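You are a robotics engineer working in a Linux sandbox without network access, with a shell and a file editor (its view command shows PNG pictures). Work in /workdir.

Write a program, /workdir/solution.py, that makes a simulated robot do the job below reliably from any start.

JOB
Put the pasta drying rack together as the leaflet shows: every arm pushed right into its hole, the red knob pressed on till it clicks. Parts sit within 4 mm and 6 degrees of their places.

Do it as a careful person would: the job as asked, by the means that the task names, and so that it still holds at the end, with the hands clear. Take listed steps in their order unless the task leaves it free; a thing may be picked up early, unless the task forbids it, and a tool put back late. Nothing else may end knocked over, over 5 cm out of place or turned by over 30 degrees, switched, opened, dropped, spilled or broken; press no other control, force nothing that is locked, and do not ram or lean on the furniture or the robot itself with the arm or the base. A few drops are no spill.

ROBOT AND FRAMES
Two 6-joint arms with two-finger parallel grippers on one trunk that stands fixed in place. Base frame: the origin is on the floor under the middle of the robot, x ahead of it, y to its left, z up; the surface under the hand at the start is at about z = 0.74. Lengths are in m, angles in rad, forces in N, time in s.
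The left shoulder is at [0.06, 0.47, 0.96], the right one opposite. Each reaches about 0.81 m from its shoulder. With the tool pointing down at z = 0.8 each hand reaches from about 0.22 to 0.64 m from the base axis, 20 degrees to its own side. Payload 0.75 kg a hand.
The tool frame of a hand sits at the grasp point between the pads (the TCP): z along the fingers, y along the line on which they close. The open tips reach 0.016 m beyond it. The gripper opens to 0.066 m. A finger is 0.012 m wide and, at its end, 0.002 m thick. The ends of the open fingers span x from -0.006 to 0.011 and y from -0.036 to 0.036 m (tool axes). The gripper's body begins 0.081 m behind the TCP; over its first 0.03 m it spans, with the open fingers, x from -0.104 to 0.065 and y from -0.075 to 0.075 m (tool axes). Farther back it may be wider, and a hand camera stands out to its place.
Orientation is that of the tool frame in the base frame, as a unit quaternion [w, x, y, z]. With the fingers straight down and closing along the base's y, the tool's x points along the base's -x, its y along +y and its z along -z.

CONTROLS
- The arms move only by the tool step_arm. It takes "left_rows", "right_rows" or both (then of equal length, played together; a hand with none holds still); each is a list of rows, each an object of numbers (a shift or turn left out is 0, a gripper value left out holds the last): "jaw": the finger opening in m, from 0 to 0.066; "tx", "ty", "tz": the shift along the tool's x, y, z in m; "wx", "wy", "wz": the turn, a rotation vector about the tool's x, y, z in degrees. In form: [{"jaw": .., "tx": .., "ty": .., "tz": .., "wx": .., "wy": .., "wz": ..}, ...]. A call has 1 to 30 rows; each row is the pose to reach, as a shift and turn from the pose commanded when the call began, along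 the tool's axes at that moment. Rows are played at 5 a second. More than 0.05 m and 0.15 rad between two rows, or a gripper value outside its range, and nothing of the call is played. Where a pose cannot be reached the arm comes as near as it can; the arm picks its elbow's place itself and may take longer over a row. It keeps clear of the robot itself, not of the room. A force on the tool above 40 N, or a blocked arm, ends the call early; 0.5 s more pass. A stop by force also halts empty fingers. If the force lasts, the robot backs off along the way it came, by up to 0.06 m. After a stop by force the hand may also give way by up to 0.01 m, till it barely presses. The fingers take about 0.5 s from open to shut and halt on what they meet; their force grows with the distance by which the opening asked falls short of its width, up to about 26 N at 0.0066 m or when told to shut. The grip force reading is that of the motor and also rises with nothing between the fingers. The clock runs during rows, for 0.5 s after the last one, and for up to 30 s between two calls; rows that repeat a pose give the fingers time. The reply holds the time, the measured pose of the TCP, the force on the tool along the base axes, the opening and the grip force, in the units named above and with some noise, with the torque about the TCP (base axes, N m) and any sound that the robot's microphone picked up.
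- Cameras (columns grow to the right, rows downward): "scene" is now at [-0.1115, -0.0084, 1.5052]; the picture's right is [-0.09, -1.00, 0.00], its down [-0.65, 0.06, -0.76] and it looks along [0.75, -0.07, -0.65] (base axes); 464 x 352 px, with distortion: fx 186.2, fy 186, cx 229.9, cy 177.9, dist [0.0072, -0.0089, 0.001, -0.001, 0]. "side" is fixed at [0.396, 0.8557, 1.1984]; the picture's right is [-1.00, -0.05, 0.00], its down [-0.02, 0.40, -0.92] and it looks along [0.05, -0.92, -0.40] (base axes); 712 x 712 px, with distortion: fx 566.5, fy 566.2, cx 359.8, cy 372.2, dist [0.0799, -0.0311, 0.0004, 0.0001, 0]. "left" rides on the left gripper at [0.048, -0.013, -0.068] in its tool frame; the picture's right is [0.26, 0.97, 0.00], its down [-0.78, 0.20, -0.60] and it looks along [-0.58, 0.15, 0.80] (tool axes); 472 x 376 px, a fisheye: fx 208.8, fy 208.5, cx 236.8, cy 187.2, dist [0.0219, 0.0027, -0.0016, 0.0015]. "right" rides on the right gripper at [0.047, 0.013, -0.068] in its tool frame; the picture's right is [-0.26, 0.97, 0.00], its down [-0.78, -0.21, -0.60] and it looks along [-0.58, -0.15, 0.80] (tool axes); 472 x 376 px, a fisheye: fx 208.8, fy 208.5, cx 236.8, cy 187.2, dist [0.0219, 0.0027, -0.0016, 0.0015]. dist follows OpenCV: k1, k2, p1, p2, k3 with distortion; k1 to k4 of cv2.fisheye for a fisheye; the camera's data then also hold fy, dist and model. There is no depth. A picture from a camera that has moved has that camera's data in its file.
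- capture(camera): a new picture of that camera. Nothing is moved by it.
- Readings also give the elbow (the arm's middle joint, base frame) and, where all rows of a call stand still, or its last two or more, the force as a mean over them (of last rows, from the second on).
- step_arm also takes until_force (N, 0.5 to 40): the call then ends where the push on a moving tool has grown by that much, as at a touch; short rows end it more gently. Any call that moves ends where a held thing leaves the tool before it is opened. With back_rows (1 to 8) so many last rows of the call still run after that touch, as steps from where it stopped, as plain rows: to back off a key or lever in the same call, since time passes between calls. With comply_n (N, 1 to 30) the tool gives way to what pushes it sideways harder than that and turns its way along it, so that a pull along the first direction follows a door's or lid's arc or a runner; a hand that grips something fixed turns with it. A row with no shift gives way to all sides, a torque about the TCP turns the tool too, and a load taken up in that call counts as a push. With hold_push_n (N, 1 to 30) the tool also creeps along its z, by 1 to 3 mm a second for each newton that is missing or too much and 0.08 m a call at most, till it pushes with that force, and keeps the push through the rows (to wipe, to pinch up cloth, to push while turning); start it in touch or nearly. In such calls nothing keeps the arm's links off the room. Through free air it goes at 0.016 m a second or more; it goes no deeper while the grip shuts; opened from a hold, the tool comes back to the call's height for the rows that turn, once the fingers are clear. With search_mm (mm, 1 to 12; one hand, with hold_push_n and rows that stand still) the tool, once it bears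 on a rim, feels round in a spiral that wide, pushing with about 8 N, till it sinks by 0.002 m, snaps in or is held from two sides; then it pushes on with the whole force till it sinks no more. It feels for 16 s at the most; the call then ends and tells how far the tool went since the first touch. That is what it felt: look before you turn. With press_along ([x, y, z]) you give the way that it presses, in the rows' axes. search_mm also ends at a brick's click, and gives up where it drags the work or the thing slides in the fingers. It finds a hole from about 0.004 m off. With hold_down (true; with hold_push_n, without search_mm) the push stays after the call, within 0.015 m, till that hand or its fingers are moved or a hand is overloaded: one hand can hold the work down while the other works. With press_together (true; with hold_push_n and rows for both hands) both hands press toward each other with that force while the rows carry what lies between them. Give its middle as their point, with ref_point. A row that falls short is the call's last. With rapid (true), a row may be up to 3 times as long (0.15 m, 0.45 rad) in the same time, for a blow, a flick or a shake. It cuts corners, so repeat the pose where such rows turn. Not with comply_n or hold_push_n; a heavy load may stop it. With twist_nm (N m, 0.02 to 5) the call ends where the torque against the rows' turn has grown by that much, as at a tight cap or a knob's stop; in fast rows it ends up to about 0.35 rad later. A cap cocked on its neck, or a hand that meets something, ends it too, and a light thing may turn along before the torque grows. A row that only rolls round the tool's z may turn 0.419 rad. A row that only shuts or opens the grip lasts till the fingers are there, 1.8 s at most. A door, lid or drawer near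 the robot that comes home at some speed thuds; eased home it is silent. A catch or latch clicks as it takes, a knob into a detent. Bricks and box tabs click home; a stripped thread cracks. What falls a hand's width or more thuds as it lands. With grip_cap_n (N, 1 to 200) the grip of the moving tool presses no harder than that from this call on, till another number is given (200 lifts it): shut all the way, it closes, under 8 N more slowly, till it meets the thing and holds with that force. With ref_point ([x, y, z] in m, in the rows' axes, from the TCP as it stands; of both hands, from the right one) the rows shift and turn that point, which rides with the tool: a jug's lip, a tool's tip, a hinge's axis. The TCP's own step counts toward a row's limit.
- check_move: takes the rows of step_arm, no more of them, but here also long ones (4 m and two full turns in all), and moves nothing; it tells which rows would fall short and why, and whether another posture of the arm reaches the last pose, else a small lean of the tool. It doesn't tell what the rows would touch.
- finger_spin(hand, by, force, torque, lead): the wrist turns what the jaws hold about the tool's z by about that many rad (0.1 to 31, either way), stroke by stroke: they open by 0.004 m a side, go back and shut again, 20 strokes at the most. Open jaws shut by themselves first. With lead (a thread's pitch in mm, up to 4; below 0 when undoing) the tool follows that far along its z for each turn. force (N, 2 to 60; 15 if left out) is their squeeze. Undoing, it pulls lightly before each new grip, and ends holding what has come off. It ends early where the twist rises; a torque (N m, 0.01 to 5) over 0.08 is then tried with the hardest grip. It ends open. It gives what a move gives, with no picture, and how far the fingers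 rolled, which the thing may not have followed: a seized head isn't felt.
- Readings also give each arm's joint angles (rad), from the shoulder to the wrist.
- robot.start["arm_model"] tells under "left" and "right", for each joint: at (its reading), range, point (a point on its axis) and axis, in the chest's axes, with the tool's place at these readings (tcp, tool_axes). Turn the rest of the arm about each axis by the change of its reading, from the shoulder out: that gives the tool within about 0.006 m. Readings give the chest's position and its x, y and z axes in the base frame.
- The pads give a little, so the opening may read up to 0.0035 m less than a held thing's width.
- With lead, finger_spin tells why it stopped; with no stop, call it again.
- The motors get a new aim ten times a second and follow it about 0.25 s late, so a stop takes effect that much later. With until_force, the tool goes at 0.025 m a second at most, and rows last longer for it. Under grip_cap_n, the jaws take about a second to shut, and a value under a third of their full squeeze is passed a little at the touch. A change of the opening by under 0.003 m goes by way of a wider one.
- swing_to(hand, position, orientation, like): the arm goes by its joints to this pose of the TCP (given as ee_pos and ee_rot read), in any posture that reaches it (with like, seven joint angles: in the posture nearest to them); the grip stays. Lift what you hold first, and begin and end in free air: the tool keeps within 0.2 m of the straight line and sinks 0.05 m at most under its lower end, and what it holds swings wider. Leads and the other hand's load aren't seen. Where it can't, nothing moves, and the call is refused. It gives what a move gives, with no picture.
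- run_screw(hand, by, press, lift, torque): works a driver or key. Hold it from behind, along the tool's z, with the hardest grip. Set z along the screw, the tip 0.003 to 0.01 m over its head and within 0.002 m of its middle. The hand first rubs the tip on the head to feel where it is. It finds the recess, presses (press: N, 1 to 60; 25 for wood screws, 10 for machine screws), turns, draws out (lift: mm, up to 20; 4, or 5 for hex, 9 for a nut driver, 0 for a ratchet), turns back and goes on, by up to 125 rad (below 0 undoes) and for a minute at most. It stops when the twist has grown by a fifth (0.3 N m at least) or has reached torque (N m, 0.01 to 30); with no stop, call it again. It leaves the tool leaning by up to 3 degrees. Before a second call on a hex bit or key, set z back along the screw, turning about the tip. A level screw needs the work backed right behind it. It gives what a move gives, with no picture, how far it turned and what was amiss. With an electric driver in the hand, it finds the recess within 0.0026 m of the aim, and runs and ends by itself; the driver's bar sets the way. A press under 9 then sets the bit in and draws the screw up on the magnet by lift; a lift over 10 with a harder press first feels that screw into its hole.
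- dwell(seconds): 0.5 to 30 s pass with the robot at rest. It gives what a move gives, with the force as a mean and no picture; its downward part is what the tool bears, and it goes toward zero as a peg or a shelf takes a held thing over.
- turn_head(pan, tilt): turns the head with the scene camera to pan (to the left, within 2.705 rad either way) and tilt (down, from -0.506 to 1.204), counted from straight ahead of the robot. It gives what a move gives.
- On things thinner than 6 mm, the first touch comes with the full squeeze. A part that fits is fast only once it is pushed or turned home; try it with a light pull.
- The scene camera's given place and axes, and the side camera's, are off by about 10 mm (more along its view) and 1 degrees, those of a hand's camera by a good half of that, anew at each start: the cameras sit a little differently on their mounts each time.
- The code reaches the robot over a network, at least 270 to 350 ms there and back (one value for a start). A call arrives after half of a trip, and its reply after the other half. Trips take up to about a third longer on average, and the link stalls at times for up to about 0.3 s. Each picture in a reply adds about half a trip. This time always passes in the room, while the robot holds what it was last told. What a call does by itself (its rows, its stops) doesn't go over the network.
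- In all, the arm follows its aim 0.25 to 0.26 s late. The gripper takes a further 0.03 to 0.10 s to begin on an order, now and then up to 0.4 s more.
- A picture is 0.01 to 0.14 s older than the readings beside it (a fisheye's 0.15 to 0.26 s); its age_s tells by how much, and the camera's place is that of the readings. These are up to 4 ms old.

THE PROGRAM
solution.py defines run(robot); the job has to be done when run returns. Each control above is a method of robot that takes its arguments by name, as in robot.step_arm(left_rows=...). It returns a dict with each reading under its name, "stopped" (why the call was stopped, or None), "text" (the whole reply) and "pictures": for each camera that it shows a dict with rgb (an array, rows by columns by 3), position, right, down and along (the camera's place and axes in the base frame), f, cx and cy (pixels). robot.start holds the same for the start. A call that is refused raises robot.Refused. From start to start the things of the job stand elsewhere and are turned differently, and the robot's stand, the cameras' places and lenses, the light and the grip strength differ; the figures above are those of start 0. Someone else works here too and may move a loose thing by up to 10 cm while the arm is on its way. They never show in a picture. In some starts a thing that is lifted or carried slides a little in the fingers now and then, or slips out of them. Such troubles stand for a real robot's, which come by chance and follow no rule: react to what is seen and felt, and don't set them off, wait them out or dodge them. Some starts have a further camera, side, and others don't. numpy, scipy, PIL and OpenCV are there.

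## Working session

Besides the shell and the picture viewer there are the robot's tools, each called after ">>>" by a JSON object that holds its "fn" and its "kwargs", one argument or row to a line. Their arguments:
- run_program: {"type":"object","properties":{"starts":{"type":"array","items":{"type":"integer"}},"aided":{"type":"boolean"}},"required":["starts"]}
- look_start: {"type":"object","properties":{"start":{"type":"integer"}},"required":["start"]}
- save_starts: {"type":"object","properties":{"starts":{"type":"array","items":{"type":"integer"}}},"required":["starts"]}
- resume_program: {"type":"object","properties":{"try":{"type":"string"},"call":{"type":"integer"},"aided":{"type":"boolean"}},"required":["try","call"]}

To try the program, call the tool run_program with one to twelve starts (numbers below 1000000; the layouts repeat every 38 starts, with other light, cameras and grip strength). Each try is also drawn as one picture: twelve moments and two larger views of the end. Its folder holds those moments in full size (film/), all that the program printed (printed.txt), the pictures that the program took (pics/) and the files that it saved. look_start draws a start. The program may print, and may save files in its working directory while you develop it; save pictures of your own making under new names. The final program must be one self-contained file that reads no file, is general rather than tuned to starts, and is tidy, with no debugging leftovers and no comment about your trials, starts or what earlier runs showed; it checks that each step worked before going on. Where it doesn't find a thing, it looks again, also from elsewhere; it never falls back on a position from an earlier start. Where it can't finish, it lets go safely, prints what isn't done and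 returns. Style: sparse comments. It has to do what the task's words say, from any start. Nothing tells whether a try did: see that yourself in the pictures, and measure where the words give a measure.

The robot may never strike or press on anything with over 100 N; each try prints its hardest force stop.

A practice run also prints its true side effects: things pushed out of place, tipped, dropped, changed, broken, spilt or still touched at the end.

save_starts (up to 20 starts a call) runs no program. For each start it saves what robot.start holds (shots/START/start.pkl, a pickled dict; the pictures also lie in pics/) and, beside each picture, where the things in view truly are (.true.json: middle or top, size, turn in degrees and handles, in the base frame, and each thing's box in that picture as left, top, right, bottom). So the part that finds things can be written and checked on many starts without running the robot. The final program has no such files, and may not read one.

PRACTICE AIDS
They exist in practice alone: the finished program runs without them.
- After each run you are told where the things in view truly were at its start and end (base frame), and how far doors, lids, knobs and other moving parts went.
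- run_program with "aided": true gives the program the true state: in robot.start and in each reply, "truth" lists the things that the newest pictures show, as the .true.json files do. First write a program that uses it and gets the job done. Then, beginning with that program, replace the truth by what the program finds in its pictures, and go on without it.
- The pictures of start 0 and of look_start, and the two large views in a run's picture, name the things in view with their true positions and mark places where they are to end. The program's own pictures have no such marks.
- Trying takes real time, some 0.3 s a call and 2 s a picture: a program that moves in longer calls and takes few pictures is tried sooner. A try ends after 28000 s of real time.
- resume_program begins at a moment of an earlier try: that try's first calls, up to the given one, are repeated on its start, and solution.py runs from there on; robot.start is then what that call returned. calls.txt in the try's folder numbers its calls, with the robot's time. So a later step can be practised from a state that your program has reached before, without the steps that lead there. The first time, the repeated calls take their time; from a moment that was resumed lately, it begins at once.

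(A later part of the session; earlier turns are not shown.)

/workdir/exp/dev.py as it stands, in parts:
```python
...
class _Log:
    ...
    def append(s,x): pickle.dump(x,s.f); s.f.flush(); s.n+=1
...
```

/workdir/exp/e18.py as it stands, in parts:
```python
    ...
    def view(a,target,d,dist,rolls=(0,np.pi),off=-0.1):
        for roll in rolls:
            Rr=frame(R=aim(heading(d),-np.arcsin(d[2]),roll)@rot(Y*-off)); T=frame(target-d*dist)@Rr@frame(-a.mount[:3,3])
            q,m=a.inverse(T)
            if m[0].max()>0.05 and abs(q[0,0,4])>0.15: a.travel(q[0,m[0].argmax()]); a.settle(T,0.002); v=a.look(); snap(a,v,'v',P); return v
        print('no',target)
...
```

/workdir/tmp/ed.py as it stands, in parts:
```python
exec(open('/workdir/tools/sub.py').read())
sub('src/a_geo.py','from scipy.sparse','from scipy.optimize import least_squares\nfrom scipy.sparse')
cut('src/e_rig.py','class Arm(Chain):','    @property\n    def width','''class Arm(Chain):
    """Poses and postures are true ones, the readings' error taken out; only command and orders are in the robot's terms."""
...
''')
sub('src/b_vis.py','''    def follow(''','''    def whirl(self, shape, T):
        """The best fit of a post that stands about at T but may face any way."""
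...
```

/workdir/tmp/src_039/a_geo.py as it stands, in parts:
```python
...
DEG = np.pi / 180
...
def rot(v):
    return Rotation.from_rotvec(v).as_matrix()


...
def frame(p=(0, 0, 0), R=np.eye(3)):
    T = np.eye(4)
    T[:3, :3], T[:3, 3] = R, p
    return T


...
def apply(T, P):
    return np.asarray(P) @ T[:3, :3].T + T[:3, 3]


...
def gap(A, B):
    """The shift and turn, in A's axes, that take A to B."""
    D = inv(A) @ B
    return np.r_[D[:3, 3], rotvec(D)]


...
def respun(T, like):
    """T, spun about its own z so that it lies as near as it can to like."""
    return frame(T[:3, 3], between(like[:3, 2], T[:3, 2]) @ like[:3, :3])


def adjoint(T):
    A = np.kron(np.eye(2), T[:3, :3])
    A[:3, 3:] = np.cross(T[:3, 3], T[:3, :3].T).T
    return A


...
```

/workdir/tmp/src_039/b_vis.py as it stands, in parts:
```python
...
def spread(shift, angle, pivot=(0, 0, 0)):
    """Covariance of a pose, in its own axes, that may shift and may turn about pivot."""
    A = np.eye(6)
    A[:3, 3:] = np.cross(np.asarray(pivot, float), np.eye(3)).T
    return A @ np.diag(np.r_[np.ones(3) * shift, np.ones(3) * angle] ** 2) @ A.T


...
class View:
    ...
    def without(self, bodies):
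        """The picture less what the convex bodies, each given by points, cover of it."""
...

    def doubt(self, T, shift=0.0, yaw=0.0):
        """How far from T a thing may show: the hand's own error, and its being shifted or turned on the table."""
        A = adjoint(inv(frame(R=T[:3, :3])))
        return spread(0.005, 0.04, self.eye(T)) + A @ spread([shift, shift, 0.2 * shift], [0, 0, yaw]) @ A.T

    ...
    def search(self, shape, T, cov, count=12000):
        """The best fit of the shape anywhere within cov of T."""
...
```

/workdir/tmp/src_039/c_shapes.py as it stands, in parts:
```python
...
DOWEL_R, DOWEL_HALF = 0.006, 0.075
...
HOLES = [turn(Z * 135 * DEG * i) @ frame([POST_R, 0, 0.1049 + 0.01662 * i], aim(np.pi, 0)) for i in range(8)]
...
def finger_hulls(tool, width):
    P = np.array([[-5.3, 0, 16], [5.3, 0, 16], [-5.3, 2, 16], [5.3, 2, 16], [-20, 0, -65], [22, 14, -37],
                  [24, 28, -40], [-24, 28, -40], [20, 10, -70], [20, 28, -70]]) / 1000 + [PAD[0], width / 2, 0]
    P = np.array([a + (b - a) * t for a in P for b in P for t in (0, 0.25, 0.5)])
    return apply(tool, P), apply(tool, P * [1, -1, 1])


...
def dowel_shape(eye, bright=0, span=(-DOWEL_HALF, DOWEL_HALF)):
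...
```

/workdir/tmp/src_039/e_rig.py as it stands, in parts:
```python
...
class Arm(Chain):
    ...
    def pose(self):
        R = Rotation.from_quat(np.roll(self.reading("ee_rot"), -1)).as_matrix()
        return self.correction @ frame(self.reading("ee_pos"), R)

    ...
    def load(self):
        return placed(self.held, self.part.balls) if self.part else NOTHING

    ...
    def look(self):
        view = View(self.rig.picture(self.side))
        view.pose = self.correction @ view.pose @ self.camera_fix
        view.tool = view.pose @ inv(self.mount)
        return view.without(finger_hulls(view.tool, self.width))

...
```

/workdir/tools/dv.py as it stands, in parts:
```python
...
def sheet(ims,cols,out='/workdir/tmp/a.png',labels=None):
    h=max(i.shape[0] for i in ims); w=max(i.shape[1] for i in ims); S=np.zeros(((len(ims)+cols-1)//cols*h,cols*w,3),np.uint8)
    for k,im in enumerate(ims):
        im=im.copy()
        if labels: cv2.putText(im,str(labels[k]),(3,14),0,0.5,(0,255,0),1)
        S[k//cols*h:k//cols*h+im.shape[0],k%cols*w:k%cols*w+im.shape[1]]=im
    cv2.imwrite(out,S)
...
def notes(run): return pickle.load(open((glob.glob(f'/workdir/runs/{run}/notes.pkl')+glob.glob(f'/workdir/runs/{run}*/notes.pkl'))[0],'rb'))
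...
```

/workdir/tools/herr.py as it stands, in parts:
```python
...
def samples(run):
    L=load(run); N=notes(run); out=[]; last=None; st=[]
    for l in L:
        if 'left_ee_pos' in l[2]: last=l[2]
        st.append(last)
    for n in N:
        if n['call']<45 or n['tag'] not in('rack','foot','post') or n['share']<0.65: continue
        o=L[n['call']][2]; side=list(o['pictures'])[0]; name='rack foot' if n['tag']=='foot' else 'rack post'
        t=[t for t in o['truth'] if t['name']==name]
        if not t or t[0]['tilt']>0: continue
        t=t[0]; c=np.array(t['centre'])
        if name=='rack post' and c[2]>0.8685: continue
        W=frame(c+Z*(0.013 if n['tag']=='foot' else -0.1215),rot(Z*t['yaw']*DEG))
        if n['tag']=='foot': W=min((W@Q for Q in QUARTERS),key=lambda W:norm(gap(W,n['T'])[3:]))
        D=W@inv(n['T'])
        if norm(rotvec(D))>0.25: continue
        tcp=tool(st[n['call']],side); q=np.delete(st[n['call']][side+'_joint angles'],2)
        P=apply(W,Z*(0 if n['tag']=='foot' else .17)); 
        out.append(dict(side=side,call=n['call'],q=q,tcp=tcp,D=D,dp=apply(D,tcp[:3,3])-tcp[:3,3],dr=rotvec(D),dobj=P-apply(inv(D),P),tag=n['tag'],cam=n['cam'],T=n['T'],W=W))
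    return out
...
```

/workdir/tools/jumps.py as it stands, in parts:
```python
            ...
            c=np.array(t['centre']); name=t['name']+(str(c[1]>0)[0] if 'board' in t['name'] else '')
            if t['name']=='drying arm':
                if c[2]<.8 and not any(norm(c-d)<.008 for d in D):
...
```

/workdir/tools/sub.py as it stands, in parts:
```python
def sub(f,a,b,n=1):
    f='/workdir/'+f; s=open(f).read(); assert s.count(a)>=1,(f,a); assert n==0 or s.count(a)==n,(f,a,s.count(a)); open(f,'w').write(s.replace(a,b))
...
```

View /workdir/tmp/a.png

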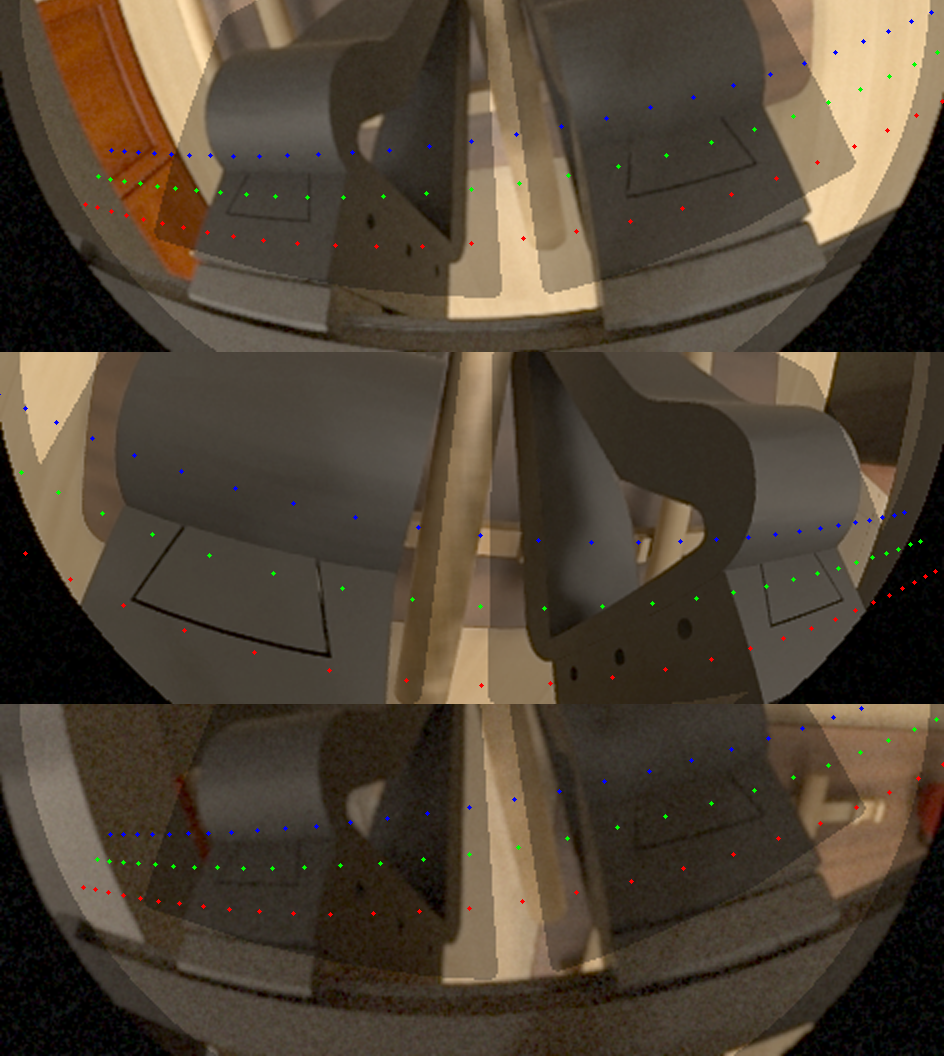

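```bash
cd /workdir; cat > tmp/e.py <<'E'
exec(open('/workdir/tools/sub.py').read())
c='src/c_shapes.py'
sub(c,'[-20, 0, -65]','[-20, 2.5, -65]')
sub(c,'''    return apply(tool, P), apply(tool, P * [1, -1, 1])''','''    rail = [[0.015, y, z] for y in (-0.015, 0.015) for z in (-0.073, -0.1)]
    return [apply(tool, points) for points in (P, P * [1, -1, 1], rail)]''')
sub('src/e_rig.py','finger_hulls(view.tool, self.width))','finger_hulls(view.tool, self.part.width if self.part else self.width))')
sub('src/b_vis.py','''    def doubt(self''','''    def changes(self, earlier):
        """What is new since an earlier picture from the same place."""
        new = copy.copy(self)
        new.rgb, new.maps = self.rgb - earlier.rgb, {}
        return new

    def doubt(self''')
E
python tmp/e.py; cat > tmp/q.py <<'E'
exec(open('/workdir/tools/dv.py').read())
res=[]
for r in sorted(glob.glob('/workdir/runs/040*'))[int(sys.argv[1])::2]:
  run=r.split('/')[-1]; L=load(run); N=notes(run); S=pickle.load(open(f'{r}/states.pkl','rb'))
  arms=pickle.loads(S[max(S)])[2]['arms']; groups=[]; lastc=-99
  for n in N:
    if n['tag']!='held arm': continue
    c=n['call']; side=list(L[c][2]['pictures'])[0]; v=View(L[c][2]['pictures'][side],n['cam']); tool_=v.pose@inv(arms[side=='right']['mount'])
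    v=v.without(finger_hulls(tool_,0.012))
    if c-lastc>25: groups.append([]); held=inv(tool_)@n['prior']
    lastc=c
    if len(groups[-1])>2: continue
    A=adjoint(inv(held)); cov=A @ spread([0.008, 0.001, 0.008], [0.02, 0.12, 0.02]) @ A.T
    f=v.search(dowel_shape,tool_@held,cov,4000)
    groups[-1].append((c,f.share,gap(tool_@held,respun(f.pose,tool_@held)),n['share'],gap(tool_@held,respun(n['T'],tool_@held))))
  for g in groups:
    new=[x[2][4]/DEG for x in g]; old=[x[4][4]/DEG for x in g]; res.append((np.ptp(new),np.ptp(old),np.abs(new).max(),np.abs(old).max(),min(x[1] for x in g),min(x[3] for x in g)))
    if np.abs(new).max()>3 or np.abs(old).max()>4: print(run,g[0][0],np.round(new,1),np.round(old,1),[round(x[1],2) for x in g])
print(np.percentile(res,[0,50,90,100],axis=0))
E
(python tmp/q.py 0 & python tmp/q.py 1; wait) 2>&1
```

```text
040_start39 189 [-0.1  0.3  0.7] [10.7 10.9 11. ] [np.float64(0.85), np.float64(0.89), np.float64(0.88)]
040_start43 342 [-0.3 -0.1  0. ] [-4.8 -7.1 -6.3] [np.float64(0.82), np.float64(0.93), np.float64(0.95)]
040_start43 638 [0.8 0.2 0. ] [ 0.8 -3.7 -4.7] [np.float64(0.94), np.float64(0.8), np.float64(0.92)]
040_start43 688 [-3.8 -7.9 -5.4] [-11.9 -13.6  -9.5] [np.float64(0.49), np.float64(0.34), np.float64(0.45)]
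040_start45 114 [-1.7 -5.6 -5.6] [-1.7 -0.5 -0.6] [np.float64(0.81), np.float64(0.69), np.float64(0.77)]
040_start47 133 [-11.  -10.6 -10.7] [-6.3 -9.7 -9.4] [np.float64(0.94), np.float64(0.89), np.float64(0.83)]
040_start47 208 [-2.2 -0.7 -1.1] [0.2 3.4 4.2] [np.float64(0.79), np.float64(0.89), np.float64(0.9)]
040_start47 268 [-0.9 -1.9 -6.1] [-5.5 -2.3 -2.7] [np.float64(0.79), np.float64(0.81), np.float64(0.79)]
040_start47 542 [-0.4 -5.1 -5.2] [ 0.1 -3.7 -4. ] [np.float64(0.89), np.float64(0.96), np.float64(0.98)]
040_start47 615 [-0.3 -3.3 -0. ] [-0.3 -0.2  0.2] [np.float64(0.86), np.float64(0.84), np.float64(0.89)]
040_start49 131 [-0.3 -3.3 -2.9] [-0.6 -1.5 -0.7] [np.float64(0.82), np.float64(0.85), np.float64(0.87)]
040_start49 215 [ 0.2 -1.6 -5. ] [1.1 0.8 0.8] [np.float64(0.84), np.float64(0.85), np.float64(0.67)]
040_start49 294 [ 0.4 -3.4 -2.5] [0.5 9.5 9.8] [np.float64(0.78), np.float64(0.9), np.float64(0.91)]
040_start49 355 [-2.8 -5.5 -1. ] [3.3 2.  3.8] [np.float64(0.67), np.float64(0.77), np.float64(0.87)]
[[ 0.      0.      0.2578  0.2693  0.3385  0.5732]
 [ 1.1334  0.7077  1.5875  1.3005  0.8264  0.8589]
 [ 4.3757  3.9191  5.5097  6.916   0.9175  0.9215]
 [ 5.2684  9.3634 11.0082 13.6036  0.9373  0.9429]]
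040_start38 369 [-1.9 -7.1 -6.3] [-1.6 -6.4 -6.8] [np.float64(0.66), np.float64(0.82), np.float64(0.79)]
040_start38 443 [-6.  -3.6 -6.5] [-3.5 -3.5 -3.1] [np.float64(0.77), np.float64(0.98), np.float64(0.81)]
040_start38 703 [2.5 2.8 3.3] [3.4 2.8 2.8] [np.float64(0.66), np.float64(0.79), np.float64(0.83)]
040_start40 489 [-0.9 -0.8 -6.6] [-0.8 -0.9 -0.5] [np.float64(0.85), np.float64(0.95), np.float64(0.71)]
040_start42 275 [3.1 0.5 0.5] [1.8 2.2 2.2] [np.float64(0.76), np.float64(0.9), np.float64(0.89)]
040_start44 117 [-2.2 -0.3 -0.4] [7.7 9.4 9.5] [np.float64(0.88), np.float64(0.86), np.float64(0.84)]
040_start44 237 [-4.5 -3.7 -3.8] [-3.1 -3.5 -4.3] [np.float64(0.9), np.float64(0.93), np.float64(0.91)]
040_start44 446 [-0.1 -0.2 -0.1] [6.1 6.5 7.3] [np.float64(0.79), np.float64(0.89), np.float64(0.91)]
040_start44 616 [-2.7 -8.8 -7.2] [-1.4 -3.2 -3.1] [np.float64(0.86), np.float64(0.74), np.float64(0.73)]
040_start46 271 [-2.8 -3.5 -2.8] [-3.  -2.9 -2.8] [np.float64(0.79), np.float64(0.89), np.float64(0.85)]
040_start46 593 [-1.6 -1.7 -4.4] [-3.7 -4.8 -4.8] [np.float64(0.8), np.float64(0.86), np.float64(0.75)]
040_start48 370 [-1.7 -1.9 -3.9] [-2.2 -2.  -1.2] [np.float64(0.81), np.float64(0.93), np.float64(0.92)]
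040_start48 526 [-0.6 -7.  -6.6] [-2.9 -2.9 -2.5] [np.float64(0.67), np.float64(0.76), np.float64(0.78)]
040_start48 681 [ 0.2 -4.3 -6.8] [-1.7 -3.3 -2. ] [np.float64(0.85), np.float64(0.94), np.float64(0.77)]
[[0.1237 0.1025 0.2026 0.1623 0.6573 0.6883]
 [1.1736 0.7316 1.7662 1.7002 0.809  0.8465]
 [3.8753 2.0323 6.5378 4.0263 0.9116 0.9019]
 [7.0129 5.2289 8.7606 9.5135 0.9482 0.9389]]
```

```bash
cd /workdir; cat > tools/wcases.py <<'E'
exec(open('/workdir/tools/dv.py').read())
# watcher cases: picture, background, site fit, prior, old fit, truth
C=[]
for r in sorted(glob.glob('/workdir/runs/'+sys.argv[1]+'_start*')):
  run=r.split('/')[-1]; L=load(run); N=notes(run); S=pickle.load(open(f'{r}/states.pkl','rb'))
  arms=pickle.loads(S[max(S)])[2]['arms']; bg={}; first=True
  for k,n in enumerate(N):
    c=n['call']; side=list(L[c][2]['pictures'])[0]
    if n['tag']=='rack': bg[side]=n; first=True
    if n['tag']=='hole' and side in bg and norm(bg[side]['cam'][:3,3]-n['cam'][:3,3])<.003 and N[k-1]['tag']!='held arm' or n['tag']=='hole' and k+1<len(N) and N[k+1]['tag']=='arm' and N[k+1]['call']==c:
        name,a,st=pickle.loads(S[max(x for x in S if x<=c)])
        if name!='set_dowel': continue
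        m=N[k+1] if k+1<len(N) and N[k+1]['call']==c and N[k+1]['tag']=='arm' else None
        C.append(dict(run=run,call=c,i=a[0],pic=L[c][2]['pictures'][side],bg=L[bg[side]['call']][2]['pictures'][side],cam=n['cam'],bgcam=bg[side]['cam'],mount=arms[side=='right']['mount'],site=n['T'],arm=m and {k:m[k] for k in('prior','T','share','cov')},first=first and bool(m),truth=L[c][2]['truth']))
        if m: first=False
pickle.dump(C,open('/workdir/tmp/wcases.pkl','wb')); print(len(C),sum(c['first'] for c in C),sum(not c['arm'] for c in C))
print('cam shift mm',np.percentile([norm(gap(c['cam'],c['bgcam'])[:3])*1e3 for c in C],[50,90,100]),'deg',np.percentile([norm(gap(c['cam'],c['bgcam'])[3:])/DEG for c in C],[50,90,100]))
E
python tools/wcases.py 040; cat > tmp/q.py <<'E'
exec(open('/workdir/tools/dv.py').read())
C=pickle.load(open('/workdir/tmp/wcases.pkl','rb')); ims=[]; lab=[]
for c in C:
    if (c['run'][-2:],c['call']) in(('39',196),('44',169),('44',124),('39',233),('48',0)) or c['run'][-2:] in('47','42') and c['first'] and c['i']==6:
        v=View(c['pic'],c['cam']).changes(View(c['bg'])); ims.append(np.uint8(np.clip(128+v.rgb[...,::-1],0,255))); lab.append(c['run'][-2:]+' %d'%c['call'])
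sheet(ims,3,labels=lab)
E
python tmp/q.py
```

```text
553 91 307
cam shift mm [1.5371 2.3647 3.2889] deg [0.1629 0.2937 0.5342]
```

View /workdir/tmp/a.png

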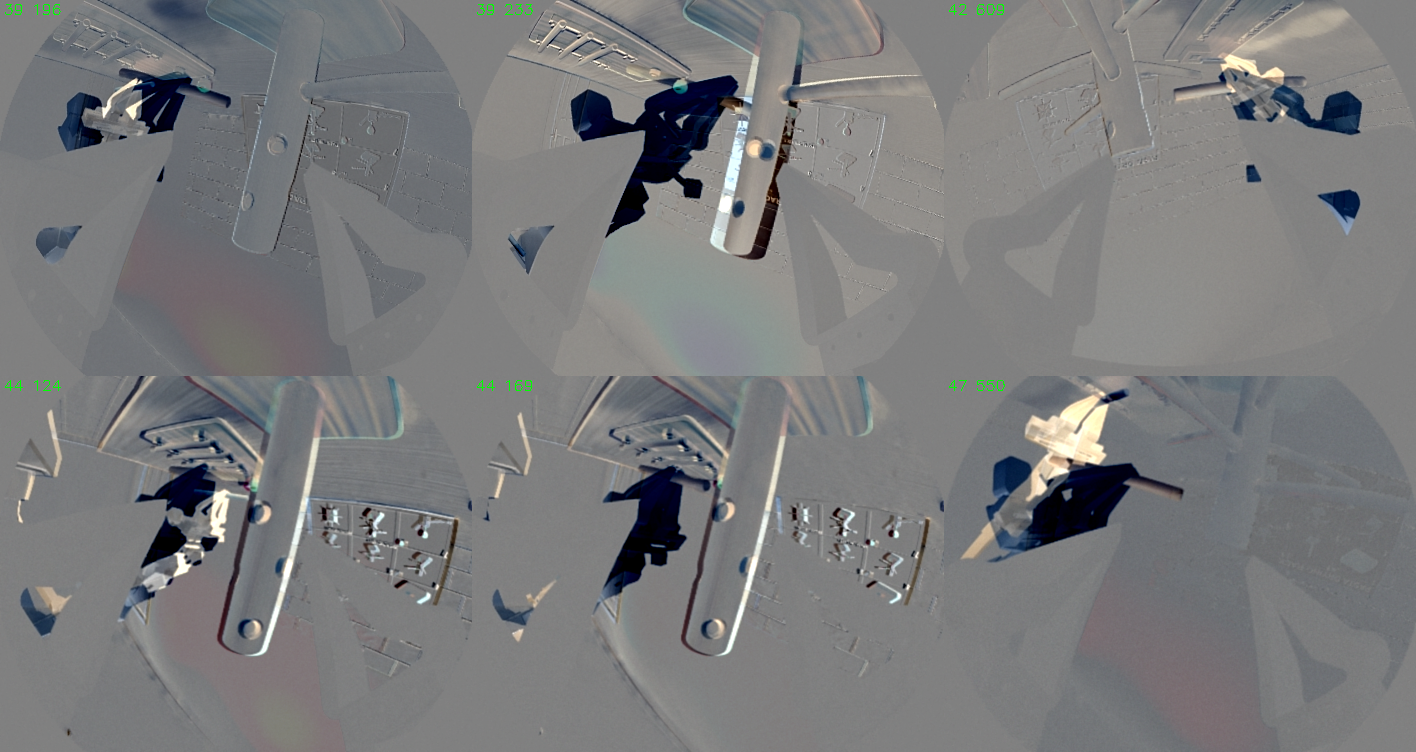

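```bash
cd /workdir; cat > tmp/q.py <<'E'
exec(open('/workdir/tools/dv.py').read())
C=pickle.load(open('/workdir/tmp/wcases.pkl','rb'))
def truth_c(c):
    p=[t for t in c['truth'] if t['name']=='rack post']
    if not p or p[0]['tilt']>0: return None
    H=frame(np.array(p[0]['centre'])-Z*.1215,rot(Z*p[0]['yaw']*DEG))@HOLES[c['i']]
    d=[apply(inv(H),t['centre']) for t in c['truth'] if t['name']=='drying arm']; d=[x for x in d if norm(x-[0,0,-.09])<.04]
    return d[0] if d else None
lead=partial(dowel_shape,span=(0.032,DOWEL_HALF)); both=lambda eye:np.vstack([lead(eye),dowel_shape(eye,span=(-DOWEL_HALF,-0.025))])
def tol(v,b):
    n=copy.copy(v); k=np.ones((3,3)); n.rgb=v.rgb-np.clip(v.rgb,cv2.erode(b.rgb,k),cv2.dilate(b.rgb,k)); n.maps={}; return n
R=[]
for c in [c for c in C if c['first']][int(sys.argv[1])::2]:
    t=truth_c(c)
    if t is None: continue
    v=View(c['pic'],c['cam']); v=v.without(finger_hulls(v.pose@inv(c['mount']),.066)); b=View(c['bg']); T=c['arm']['prior']; H=c['site']@HOLES[c['i']]
    cov=spread(.009,.05,Z*.075); row=[]
    for view,shape in((v,lead),(v,both),(v.changes(b),both),(tol(v,b),both)):
        f=view.search(shape,T,cov); row.append(np.r_[(apply(inv(H),f.pose[:3,3])-t)*1e3,f.share])
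    R.append(row)
    if np.abs(np.array(row)[:,0]).max()>3.5: print(c['run'][-2:],c['call'],c['i'],*['%5.1f %5.1f %5.1f %.2f |'%tuple(x) for x in row])
R=np.array(R); print(len(R)); print(np.percentile(np.abs(R[...,0]),[50,90],axis=0)); print(np.percentile(np.abs(R[...,2]),[50,90],axis=0)); print(np.percentile(R[...,3],[0,10,50],axis=0))
E
(python tmp/q.py 0 > tmp/o0 & python tmp/q.py 1 > tmp/o1; wait) 2>&1; cat tmp/o0 tmp/o1
```

```text
39 215 1 -15.4  -4.7  -3.2 0.62 |  -0.4  -0.3  -1.6 0.80 |  -0.5   0.1  -1.4 0.81 |  -0.3  -1.0  -2.0 0.76 |
40 760 7  -4.8   4.5   0.2 0.89 |  -4.2   2.3  -0.1 0.82 |  -3.2  -0.5  -1.2 0.80 |  -2.6  -2.5  -1.9 0.74 |
42 669 7  -5.5   1.4  -1.2 0.78 |  -4.6   0.4  -1.2 0.70 |  -4.5  -0.0  -1.3 0.67 |  -2.8  -7.2  -2.0 0.72 |
43 213 1 -15.7  -3.1   4.9 0.87 |  -0.6  -0.5   3.1 0.68 |  -0.4  -0.2   2.7 0.72 |   0.1   1.4   0.7 0.69 |
44 124 0   1.4  -0.9  -7.1 0.70 |   5.8  -5.4 -11.6 0.70 |   4.7  -2.4  -3.8 0.68 |  -0.5   3.5   3.7 0.70 |
45
[[1.0974 0.7628 0.9661 0.7185]
 [2.8761 1.9842 1.8725 2.2429]]
[[0.7082 0.7943 0.8648 1.2013]
 [2.4108 2.3193 7.0784 7.2325]]
[[0.6174 0.6796 0.6359 0.6019]
 [0.7673 0.7054 0.7289 0.7014]
 [0.9221 0.8192 0.802  0.7831]]
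39 196 1 -21.4  -1.6  11.5 0.65 |   0.2  -0.3  -1.7 0.80 |   0.0   0.4  -1.4 0.80 |   0.1  -0.5  -1.9 0.70 |
42 109 0  -2.1  -4.6   0.8 0.91 |  -1.6  -3.3   0.7 0.83 |   5.1  17.6 -21.2 0.80 |   2.5   9.7 -19.8 0.89 |
44 169 0   8.5  24.9  -0.1 0.73 |   9.2  27.3   0.8 0.65 |  -1.7   1.8   1.4 0.75 |   0.7  -0.7  -8.9 0.67 |
44 831 7  -3.8   3.6  -1.5 0.89 |  -4.1   3.3  -1.5 0.77 |  -4.2   3.4  -1.5 0.77 |  -3.6   4.3  -1.9 0.68 |
46 201 1   2.4   3.3  -0.9 0.89 |   2.6   5.5  -1.0 0.76 |   0.3  -0.8  -0.1 0.73 |   6.8  17.8 -12.8 0.77 |
48 457 4   0.5  -3.1  -1.7 0.78 |   0.1  -1.5  -1.4 0.64 |  -3.9  -0.0  -0.6 0.65 |   0.5  -2.7  -1.9 0.67 |
48 616 6  -6.1  -4.4  -0.1 0.90 |  -1.6  -2.0  -0.2 0.69 |  -1.7  -1.5  -0.1 0.74 |  -1.2  -3.2  -0.4 0.70 |
49 302 2  -4.2   7.0   0.6 0.84 |  -0.9   1.5  -0.3 0.91 |  -1.2   2.6   0.0 0.78 |  -4.1  13.1   1.4 0.67 |
44
[[0.9793 0.9172 0.6916 0.7047]
 [3.3728 1.6902 2.0307 2.4202]]
[[0.559  0.6056 0.7709 0.9626]
 [1.4919 1.6148 2.736  5.5026]]
[[0.6547 0.6428 0.6493 0.667 ]
 [0.7811 0.711  0.7313 0.685 ]
 [0.9114 0.83   0.8077 0.7773]]
```

```bash
cd /workdir && ls && wc -l src/*.py exp/*.py && cat build.sh && cat src/a_geo.py src/b_vis.py
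```

```text
__pycache__
build.sh
exp
pics
runs
shots
solution.py
src
start0
tmp
tools
    98 src/a_geo.py
   221 src/b_vis.py
   142 src/c_shapes.py
    81 src/c_tones.py
   153 src/d_arm.py
   239 src/e_rig.py
   165 src/f_joint.py
   482 src/g_job.py
     2 src/z_run.py
   114 exp/base.py
    91 exp/dev.py
    24 exp/e1.py
    35 exp/e10.py
    34 exp/e11.py
    42 exp/e12.py
    13 exp/e13.py
    17 exp/e14.py
    29 exp/e15.py
    35 exp/e16.py
    20 exp/e17.py
    17 exp/e18.py
    24 exp/e19.py
    27 exp/e2.py
    15 exp/e20.py
    37 exp/e21.py
     8 exp/e22.py
    16 exp/e3.py
    12 exp/e4.py
    14 exp/e5.py
    13 exp/e6.py
    27 exp/e7.py
    24 exp/e8.py
    19 exp/e9.py
     0 exp/full.py
    11 exp/g1.py
    38 exp/jam.py
     3 exp/short.py
  2342 total
#!/bin/sh
# usage: build.sh [experiment]
if [ -n "$1" ]; then cat src/[a-y]_*.py exp/dev.py exp/$1.py > solution.py; else cat src/*.py > solution.py; fi
python -m py_compile solution.py
"""Puts the pasta drying rack together: post into foot, eight arms from the bottom up, knob on top."""
import copy
import itertools
from contextlib import suppress
from dataclasses import dataclass
from functools import partial

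import cv2
import numpy as np
from numpy.linalg import inv, norm
from scipy.optimize import least_squares
from scipy.sparse.csgraph import dijkstra
from scipy.spatial.transform import Rotation

X, Y, Z = np.eye(3)
DEG = np.pi / 180


# ---------------------------------------------------------------- poses

def unit(v):
    v = np.asarray(v, float)
    return v / (norm(v, axis=-1, keepdims=True) + 1e-12)


def rot(v):
    return Rotation.from_rotvec(v).as_matrix()


def rotvec(T):
    return Rotation.from_matrix(T[:3, :3]).as_rotvec()


def frame(p=(0, 0, 0), R=np.eye(3)):
    T = np.eye(4)
    T[:3, :3], T[:3, 3] = R, p
    return T


def turn(v):
    return frame(R=rot(v))


def apply(T, P):
    return np.asarray(P) @ T[:3, :3].T + T[:3, 3]


def twist(x):
    return frame(x[:3], rot(x[3:]))


def gap(A, B):
    """The shift and turn, in A's axes, that take A to B."""
    D = inv(A) @ B
    return np.r_[D[:3, 3], rotvec(D)]


def blend(A, B, share):
    return A @ twist(gap(A, B) * share)


def between(a, b):
    """The smallest rotation that takes direction a to b."""
    axis = np.cross(a, b)
    return rot(unit(axis) * np.arctan2(norm(axis), np.dot(a, b)))


def respun(T, like):
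    """T, spun about its own z so that it lies as near as it can to like."""
    return frame(T[:3, 3], between(like[:3, 2], T[:3, 2]) @ like[:3, :3])


def adjoint(T):
    A = np.kron(np.eye(2), T[:3, :3])
    A[:3, 3:] = np.cross(T[:3, 3], T[:3, :3].T).T
    return A


def fuse(estimates):
    """The mean of poses that come with their covariances."""
    first = estimates[0][0]
    pull = sum(inv(cov) @ gap(first, T) for T, cov in estimates)
    return first @ twist(np.linalg.solve(sum(inv(cov) for _, cov in estimates), pull))


def heading(v):
    return np.arctan2(v[1], v[0])


def wrap(angle, period=2 * np.pi):
    return (angle + period / 2) % period - period / 2


def aim(azimuth, pitch, roll=0.0):
    """Tool axes: fingers toward azimuth, pitch below level; at roll 0 the camera is underneath."""
    return rot(Z * azimuth) @ rot(Y * (np.pi / 2 + pitch)) @ rot(Z * roll)


# ---------------------------------------------------------------- pictures and edge fitting
# A shape maps the eye's place in a thing's frame to its visible edge points.
# Each point is a row: place, tangent, and the way to the brighter side (zero if not known).

def line(a, b, n, bright=(0, 0, 0)):
    a, b = np.asarray(a, float), np.asarray(b, float)
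    P = a + np.outer((np.arange(n) + 0.5) / n, b - a)
    return np.c_[P, np.tile(np.r_[unit(b - a), bright], (n, 1))]


def arc(r, z, middle, half, n, bright=0):
    t = middle + half * ((2 * np.arange(n) + 1) / n - 1)
    out = np.c_[np.cos(t), np.sin(t), 0 * t]
    return np.c_[r * out + z * Z, np.cross(Z, out), bright * out]


def flanks(eye, r, z0, z1, n, bright=0):
    half = np.arccos(min(r / norm(eye[:2]), 1))
    outs = [rot(Z * (heading(eye) + s * half)) @ X for s in (1, -1)]
    return np.vstack([line(r * o + z0 * Z, r * o + z1 * Z, n, bright * o) for o in outs])


def moved(T, E):
    return np.c_[apply(T, E[:, :3]), E[:, 3:6] @ T[:3, :3].T, E[:, 6:] @ T[:3, :3].T]


def spread(shift, angle, pivot=(0, 0, 0)):
    """Covariance of a pose, in its own axes, that may shift and may turn about pivot."""
    A = np.eye(6)
    A[:3, 3:] = np.cross(np.asarray(pivot, float), np.eye(3)).T
    return A @ np.diag(np.r_[np.ones(3) * shift, np.ones(3) * angle] ** 2) @ A.T


@dataclass
class Fit:
    pose: np.ndarray
    info: np.ndarray
    share: float
    surprise: float
    score: float


def best_fit(fits):
    return max(fits, key=lambda fit: fit.score)


class View:
    def __init__(self, picture, pose=None):
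        self.rgb = picture["rgb"].astype(np.float32)
        u, _, v = np.linalg.svd(np.c_[picture["right"], picture["down"], picture["along"]])
        self.pose = frame(picture["position"], u @ v) if pose is None else pose
        self.fisheye = picture["model"] == "fisheye"
        self.dist = [float(k) for k in picture["dist"]]
        self.focal = np.float32([picture["f"], picture["fy"]])
        self.centre = np.float32([picture["cx"], picture["cy"]])
        rows, cols = np.indices(self.rgb.shape[:2])
        self.free = np.ones(rows.shape, np.float32)
        if self.fisheye:
            self.free[np.hypot(cols - self.centre[0], rows - self.centre[1]) > 228] = 0
        self.level = np.percentile(self.rgb[self.free > 0].mean(1), 75) / 170
        self.maps = {}

    def lens(self, P):
        x, y, z, k = P[..., 0], P[..., 1], P[..., 2], self.dist
        if self.fisheye:
            r = np.sqrt(x * x + y * y) + 1e-9
            t = np.arctan2(r, z)
            s = np.minimum(t * t, 2.5)
            g = t * (1 + s * (k[0] + s * (k[1] + s * (k[2] + s * k[3])))) / r
            u, v = x * g, y * g
        else:
            x, y = x / np.maximum(z, 1e-3), y / np.maximum(z, 1e-3)
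            s = np.minimum(x * x + y * y, 2.5)
            g = 1 + s * (k[0] + s * (k[1] + s * k[4]))
            u = x * g + 2 * k[2] * x * y + k[3] * (s + 2 * x * x)
            v = y * g + 2 * k[3] * x * y + k[2] * (s + 2 * y * y)
        return np.stack([u, v], -1) * self.focal + self.centre

    def project(self, P):
        return self.lens(apply(inv(self.pose), P))

    def eye(self, T):
        return apply(inv(T), self.pose[:3, 3])

    def sample(self, uv, image=None):
        image = self.rgb if image is None else image
        flat = uv.reshape(-1, 2).astype(np.float32)
        grid = np.resize(flat, (len(flat) // 1024 + 1, 1024, 2))
        out = cv2.remap(image, grid, None, cv2.INTER_LINEAR).reshape((-1,) + image.shape[2:])
        return out[:len(flat)].reshape(uv.shape[:-1] + image.shape[2:])

    def without(self, bodies):
        """The picture less what the convex bodies, each given by points, cover of it."""
        rest = copy.copy(self)
        rest.free, rest.maps = self.free.copy(), {}
        for P in bodies:
            hull = cv2.convexHull(np.clip(self.project(P), -2000, 2000).astype(np.int32))
            cv2.fillConvexPoly(rest.free, hull, 0)
            cv2.polylines(rest.free, [hull], True, 0, 5)
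        return rest

    def changes(self, earlier):
        """What is new since an earlier picture from the same place."""
        new = copy.copy(self)
        new.rgb, new.maps = self.rgb - earlier.rgb, {}
        return new

    def doubt(self, T, shift=0.0, yaw=0.0):
        """How far from T a thing may show: the hand's own error, and its being shifted or turned on the table."""
        A = adjoint(inv(frame(R=T[:3, :3])))
        return spread(0.005, 0.04, self.eye(T)) + A @ spread([shift, shift, 0.2 * shift], [0, 0, yaw]) @ A.T

    def upright(self, T, height):
        """T without the hand's tilt, for a thing known to stand upright at this height."""
        eye, R = self.pose[:3, 3], between(T[:3, 2], Z)
        return frame(np.r_[(eye + R @ (T[:3, 3] - eye))[:2], height], R @ T[:3, :3])

    def linearise(self, T, E):
        """Pixels of the edge points, their normals and polarity, and how they move with T."""
        M = inv(self.pose) @ T
        P = apply(M, E[:, :3])
        uv = self.lens(P)
        G = np.stack([self.lens(P + 1e-5 * M[:3, i]) - uv for i in range(3)], -1) / 1e-5
        normal = unit(np.einsum("nij,nj->ni", G, E[:, 3:6]))[:, ::-1] * [-1, 1]
        g = np.einsum("ni,nij->nj", normal, G)
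        return uv, normal, np.sign((g * E[:, 6:]).sum(1)), np.c_[g, np.cross(E[:, :3], g)]

    def probe(self, uv, normal, polarity, reach):
        """Offset and weight of the likeliest edge along each normal."""
        s = np.arange(-reach - 1, reach + 1.01, 0.5)
        at = uv[:, None] + s[:, None] * normal[:, None]
        along = (normal[:, ::-1] * [-1, 1])[:, None]
        profile = sum(self.sample(at + k * along) for k in (-1.2, 0, 1.2)) / 3
        step = (profile[:, 2:] - profile[:, :-2]) / self.level
        free = self.sample(at, self.free) > 0.99
        g = norm(step, axis=2) * (step.sum(2) * polarity[:, None] >= 0)
        peak = (g[:, 1:-1] >= g[:, 2:]) & (g[:, 1:-1] > g[:, :-2]) & free[:, :-4] & free[:, 4:]
        rank = peak * np.sqrt(g[:, 1:-1]) * np.exp(-(s[2:-2] / reach) ** 2)
        n, i = np.arange(len(uv)), rank.argmax(1)
        a, b, c = g[n, i], g[n, i + 1], g[n, i + 2]
        weight = (rank.max(1) > 0) * np.clip((b - 2.5) / 8, 0, 1)
        offset = s[i + 2] + 0.25 * (a - c) / np.minimum(a - 2 * b + c, -1e-6)
        return np.where(weight > 0, offset, 0), weight, free[:, len(s) // 2 - 2:len(s) // 2 + 3].all(1)

    def refine(self, shape, T, cov, reaches=(5, 3, 2, 2), prior=None):
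        prior, stiff = T if prior is None else prior, inv(cov) * 0.5
        for reach in reaches:
            uv, normal, polarity, J = self.linearise(T, shape(self.eye(T)))
            offset, weight, seen = self.probe(uv, normal, polarity, reach)
            pull, dx = stiff @ gap(T, prior), np.zeros(6)
            for width in reach * np.array([0.8, 0.5, 0.35, 0.3]):
                w = weight / (1 + ((J @ dx - offset) / width) ** 2) ** 2
                info = J.T @ (J * w[:, None]) + stiff
                dx = np.linalg.solve(info, J.T @ (w * offset) + pull)
            T = T @ twist(dx)
        hits = (np.sqrt(weight) * np.exp(-((J @ dx - offset) / 0.8) ** 2))[seen].sum()
        surprise = gap(prior, T) @ stiff @ gap(prior, T)
        return Fit(T, info, hits / max(seen.sum(), 0.3 * len(seen)), surprise, hits - 0.3 * seen.sum() - surprise)

    def edge_maps(self, slack):
        """Edge strength within slack pixels, for 16 directions with a polarity and 16 without."""
        if slack not in self.maps:
            soft = cv2.GaussianBlur(self.rgb, (0, 0), 0.8) / (8 * self.level)
            gx, gy = cv2.Sobel(soft, -1, 1, 0), cv2.Sobel(soft, -1, 0, 1)
            steps = [gx * float(np.cos(a)) + gy * float(np.sin(a)) for a in np.arange(8) * np.pi / 8]
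            sizes = [np.sqrt(cv2.transform(s * s, np.ones((1, 3)))) for s in steps]
            free = cv2.erode(self.free, np.ones((3, 3)))
            plain = [np.maximum(sizes[k] - sizes[k - 4], 0) * free for k in range(8)]
            plain = [m / (m + 6) for m in plain]
            signed = [plain[k % 8] * ((cv2.transform(steps[k % 8], np.ones((1, 3))) > 0) == (k < 8)) for k in range(16)]
            disc = cv2.getStructuringElement(cv2.MORPH_ELLIPSE, (2 * slack + 1,) * 2)
            maps = [cv2.GaussianBlur(cv2.dilate(m, disc), (0, 0), 0.5 + 0.5 * slack) for m in signed + plain]
            maps = [(m - 0.5 * cv2.blur(m, (41, 41)) - 0.1) * free for m in maps]
            self.maps[slack] = np.pad(np.stack(maps + maps[16:]), ((0, 0), (1, 1), (1, 1)))
        return self.maps[slack]

    def rate(self, T, E, x, slack):
        """How well the edges E match at each of the poses T @ twist(x)."""
        M, maps = inv(self.pose) @ T, self.edge_maps(slack)
        R = np.float32(M[:3, :3] @ rot(x[:, 3:])).transpose(0, 2, 1)
        t = np.float32(apply(M, x[:, :3]))[:, None]
        uv = self.lens(np.float32(E[:, :3]) @ R + t)
        d = self.lens(np.float32(E[:, :3] + 1e-3 * E[:, 3:6]) @ R + t) - uv
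        polarity = self.linearise(T, E)[2]
        way = np.rint(np.arctan2(d[..., 0], -d[..., 1]) * (8 / np.pi)).astype(np.int32)
        way = (way + 8 * (polarity < 0)) % 16 + 16 * (polarity == 0)
        col, row = (np.clip(uv[..., i] + 1.5, 0, maps.shape[2 - i] - 1).astype(np.int32) for i in (0, 1))
        return maps[way, row, col].mean(1)

    def search(self, shape, T, cov, count=12000):
        """The best fit of the shape anywhere within cov of T."""
        rng, root = np.random.default_rng(0), np.linalg.cholesky(cov)
        E = shape(self.eye(T))
        shown = self.sample(self.project(apply(T, E[:, :3])), np.ones_like(self.free)) > 0
        E = E[shown] if shown.sum() > 15 else E
        E = E[::len(E) // 60 + 1]
        J = self.linearise(T, E)[3] @ root
        metric = J.T @ J / len(J)
        x = rng.standard_normal((count, 6)) * 1.3
        for slack, keep in ((5, 150), (5, 100), (3, 60), (3, 40), (2, 20), (1, 8)):
            x = x[np.argsort(0.003 * (x * x).sum(1) - self.rate(T, E, x @ root.T, slack))]
            best = []
            while len(x) and len(best) < keep:
                best.append(x[0])
                x = x[(((x - x[0]) @ metric) * (x - x[0])).sum(1) > (slack + 1) ** 2]
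            jitter = np.linalg.cholesky(inv(metric * 3 / slack ** 2 + np.eye(6) * 2))
            x = np.repeat(best, 3000 // len(best), 0)
            x = np.vstack([best, x + rng.standard_normal(x.shape) @ jitter.T])
        return best_fit(self.refine(shape, T @ twist(root @ b), cov, (4, 3, 2, 2), T) for b in best)

    def whirl(self, shape, T):
        """The best fit of a post that stands about at T but may face any way."""
        cov = spread(0.003, [0.02, 0.02, 0.15], Z * 0.2)
        return best_fit(self.refine(shape, T @ turn(Z * a), cov) for a in np.arange(30) * 12 * DEG).pose, cov

    def follow(self, shape, T, cov):
        """As search, but quick where the thing shows close to T."""
        fit = self.refine(shape, T, cov, (6, 4, 3, 2, 2))
        return fit if fit.share > 0.7 else best_fit([fit, self.search(shape, T, cov, 4000)])
```

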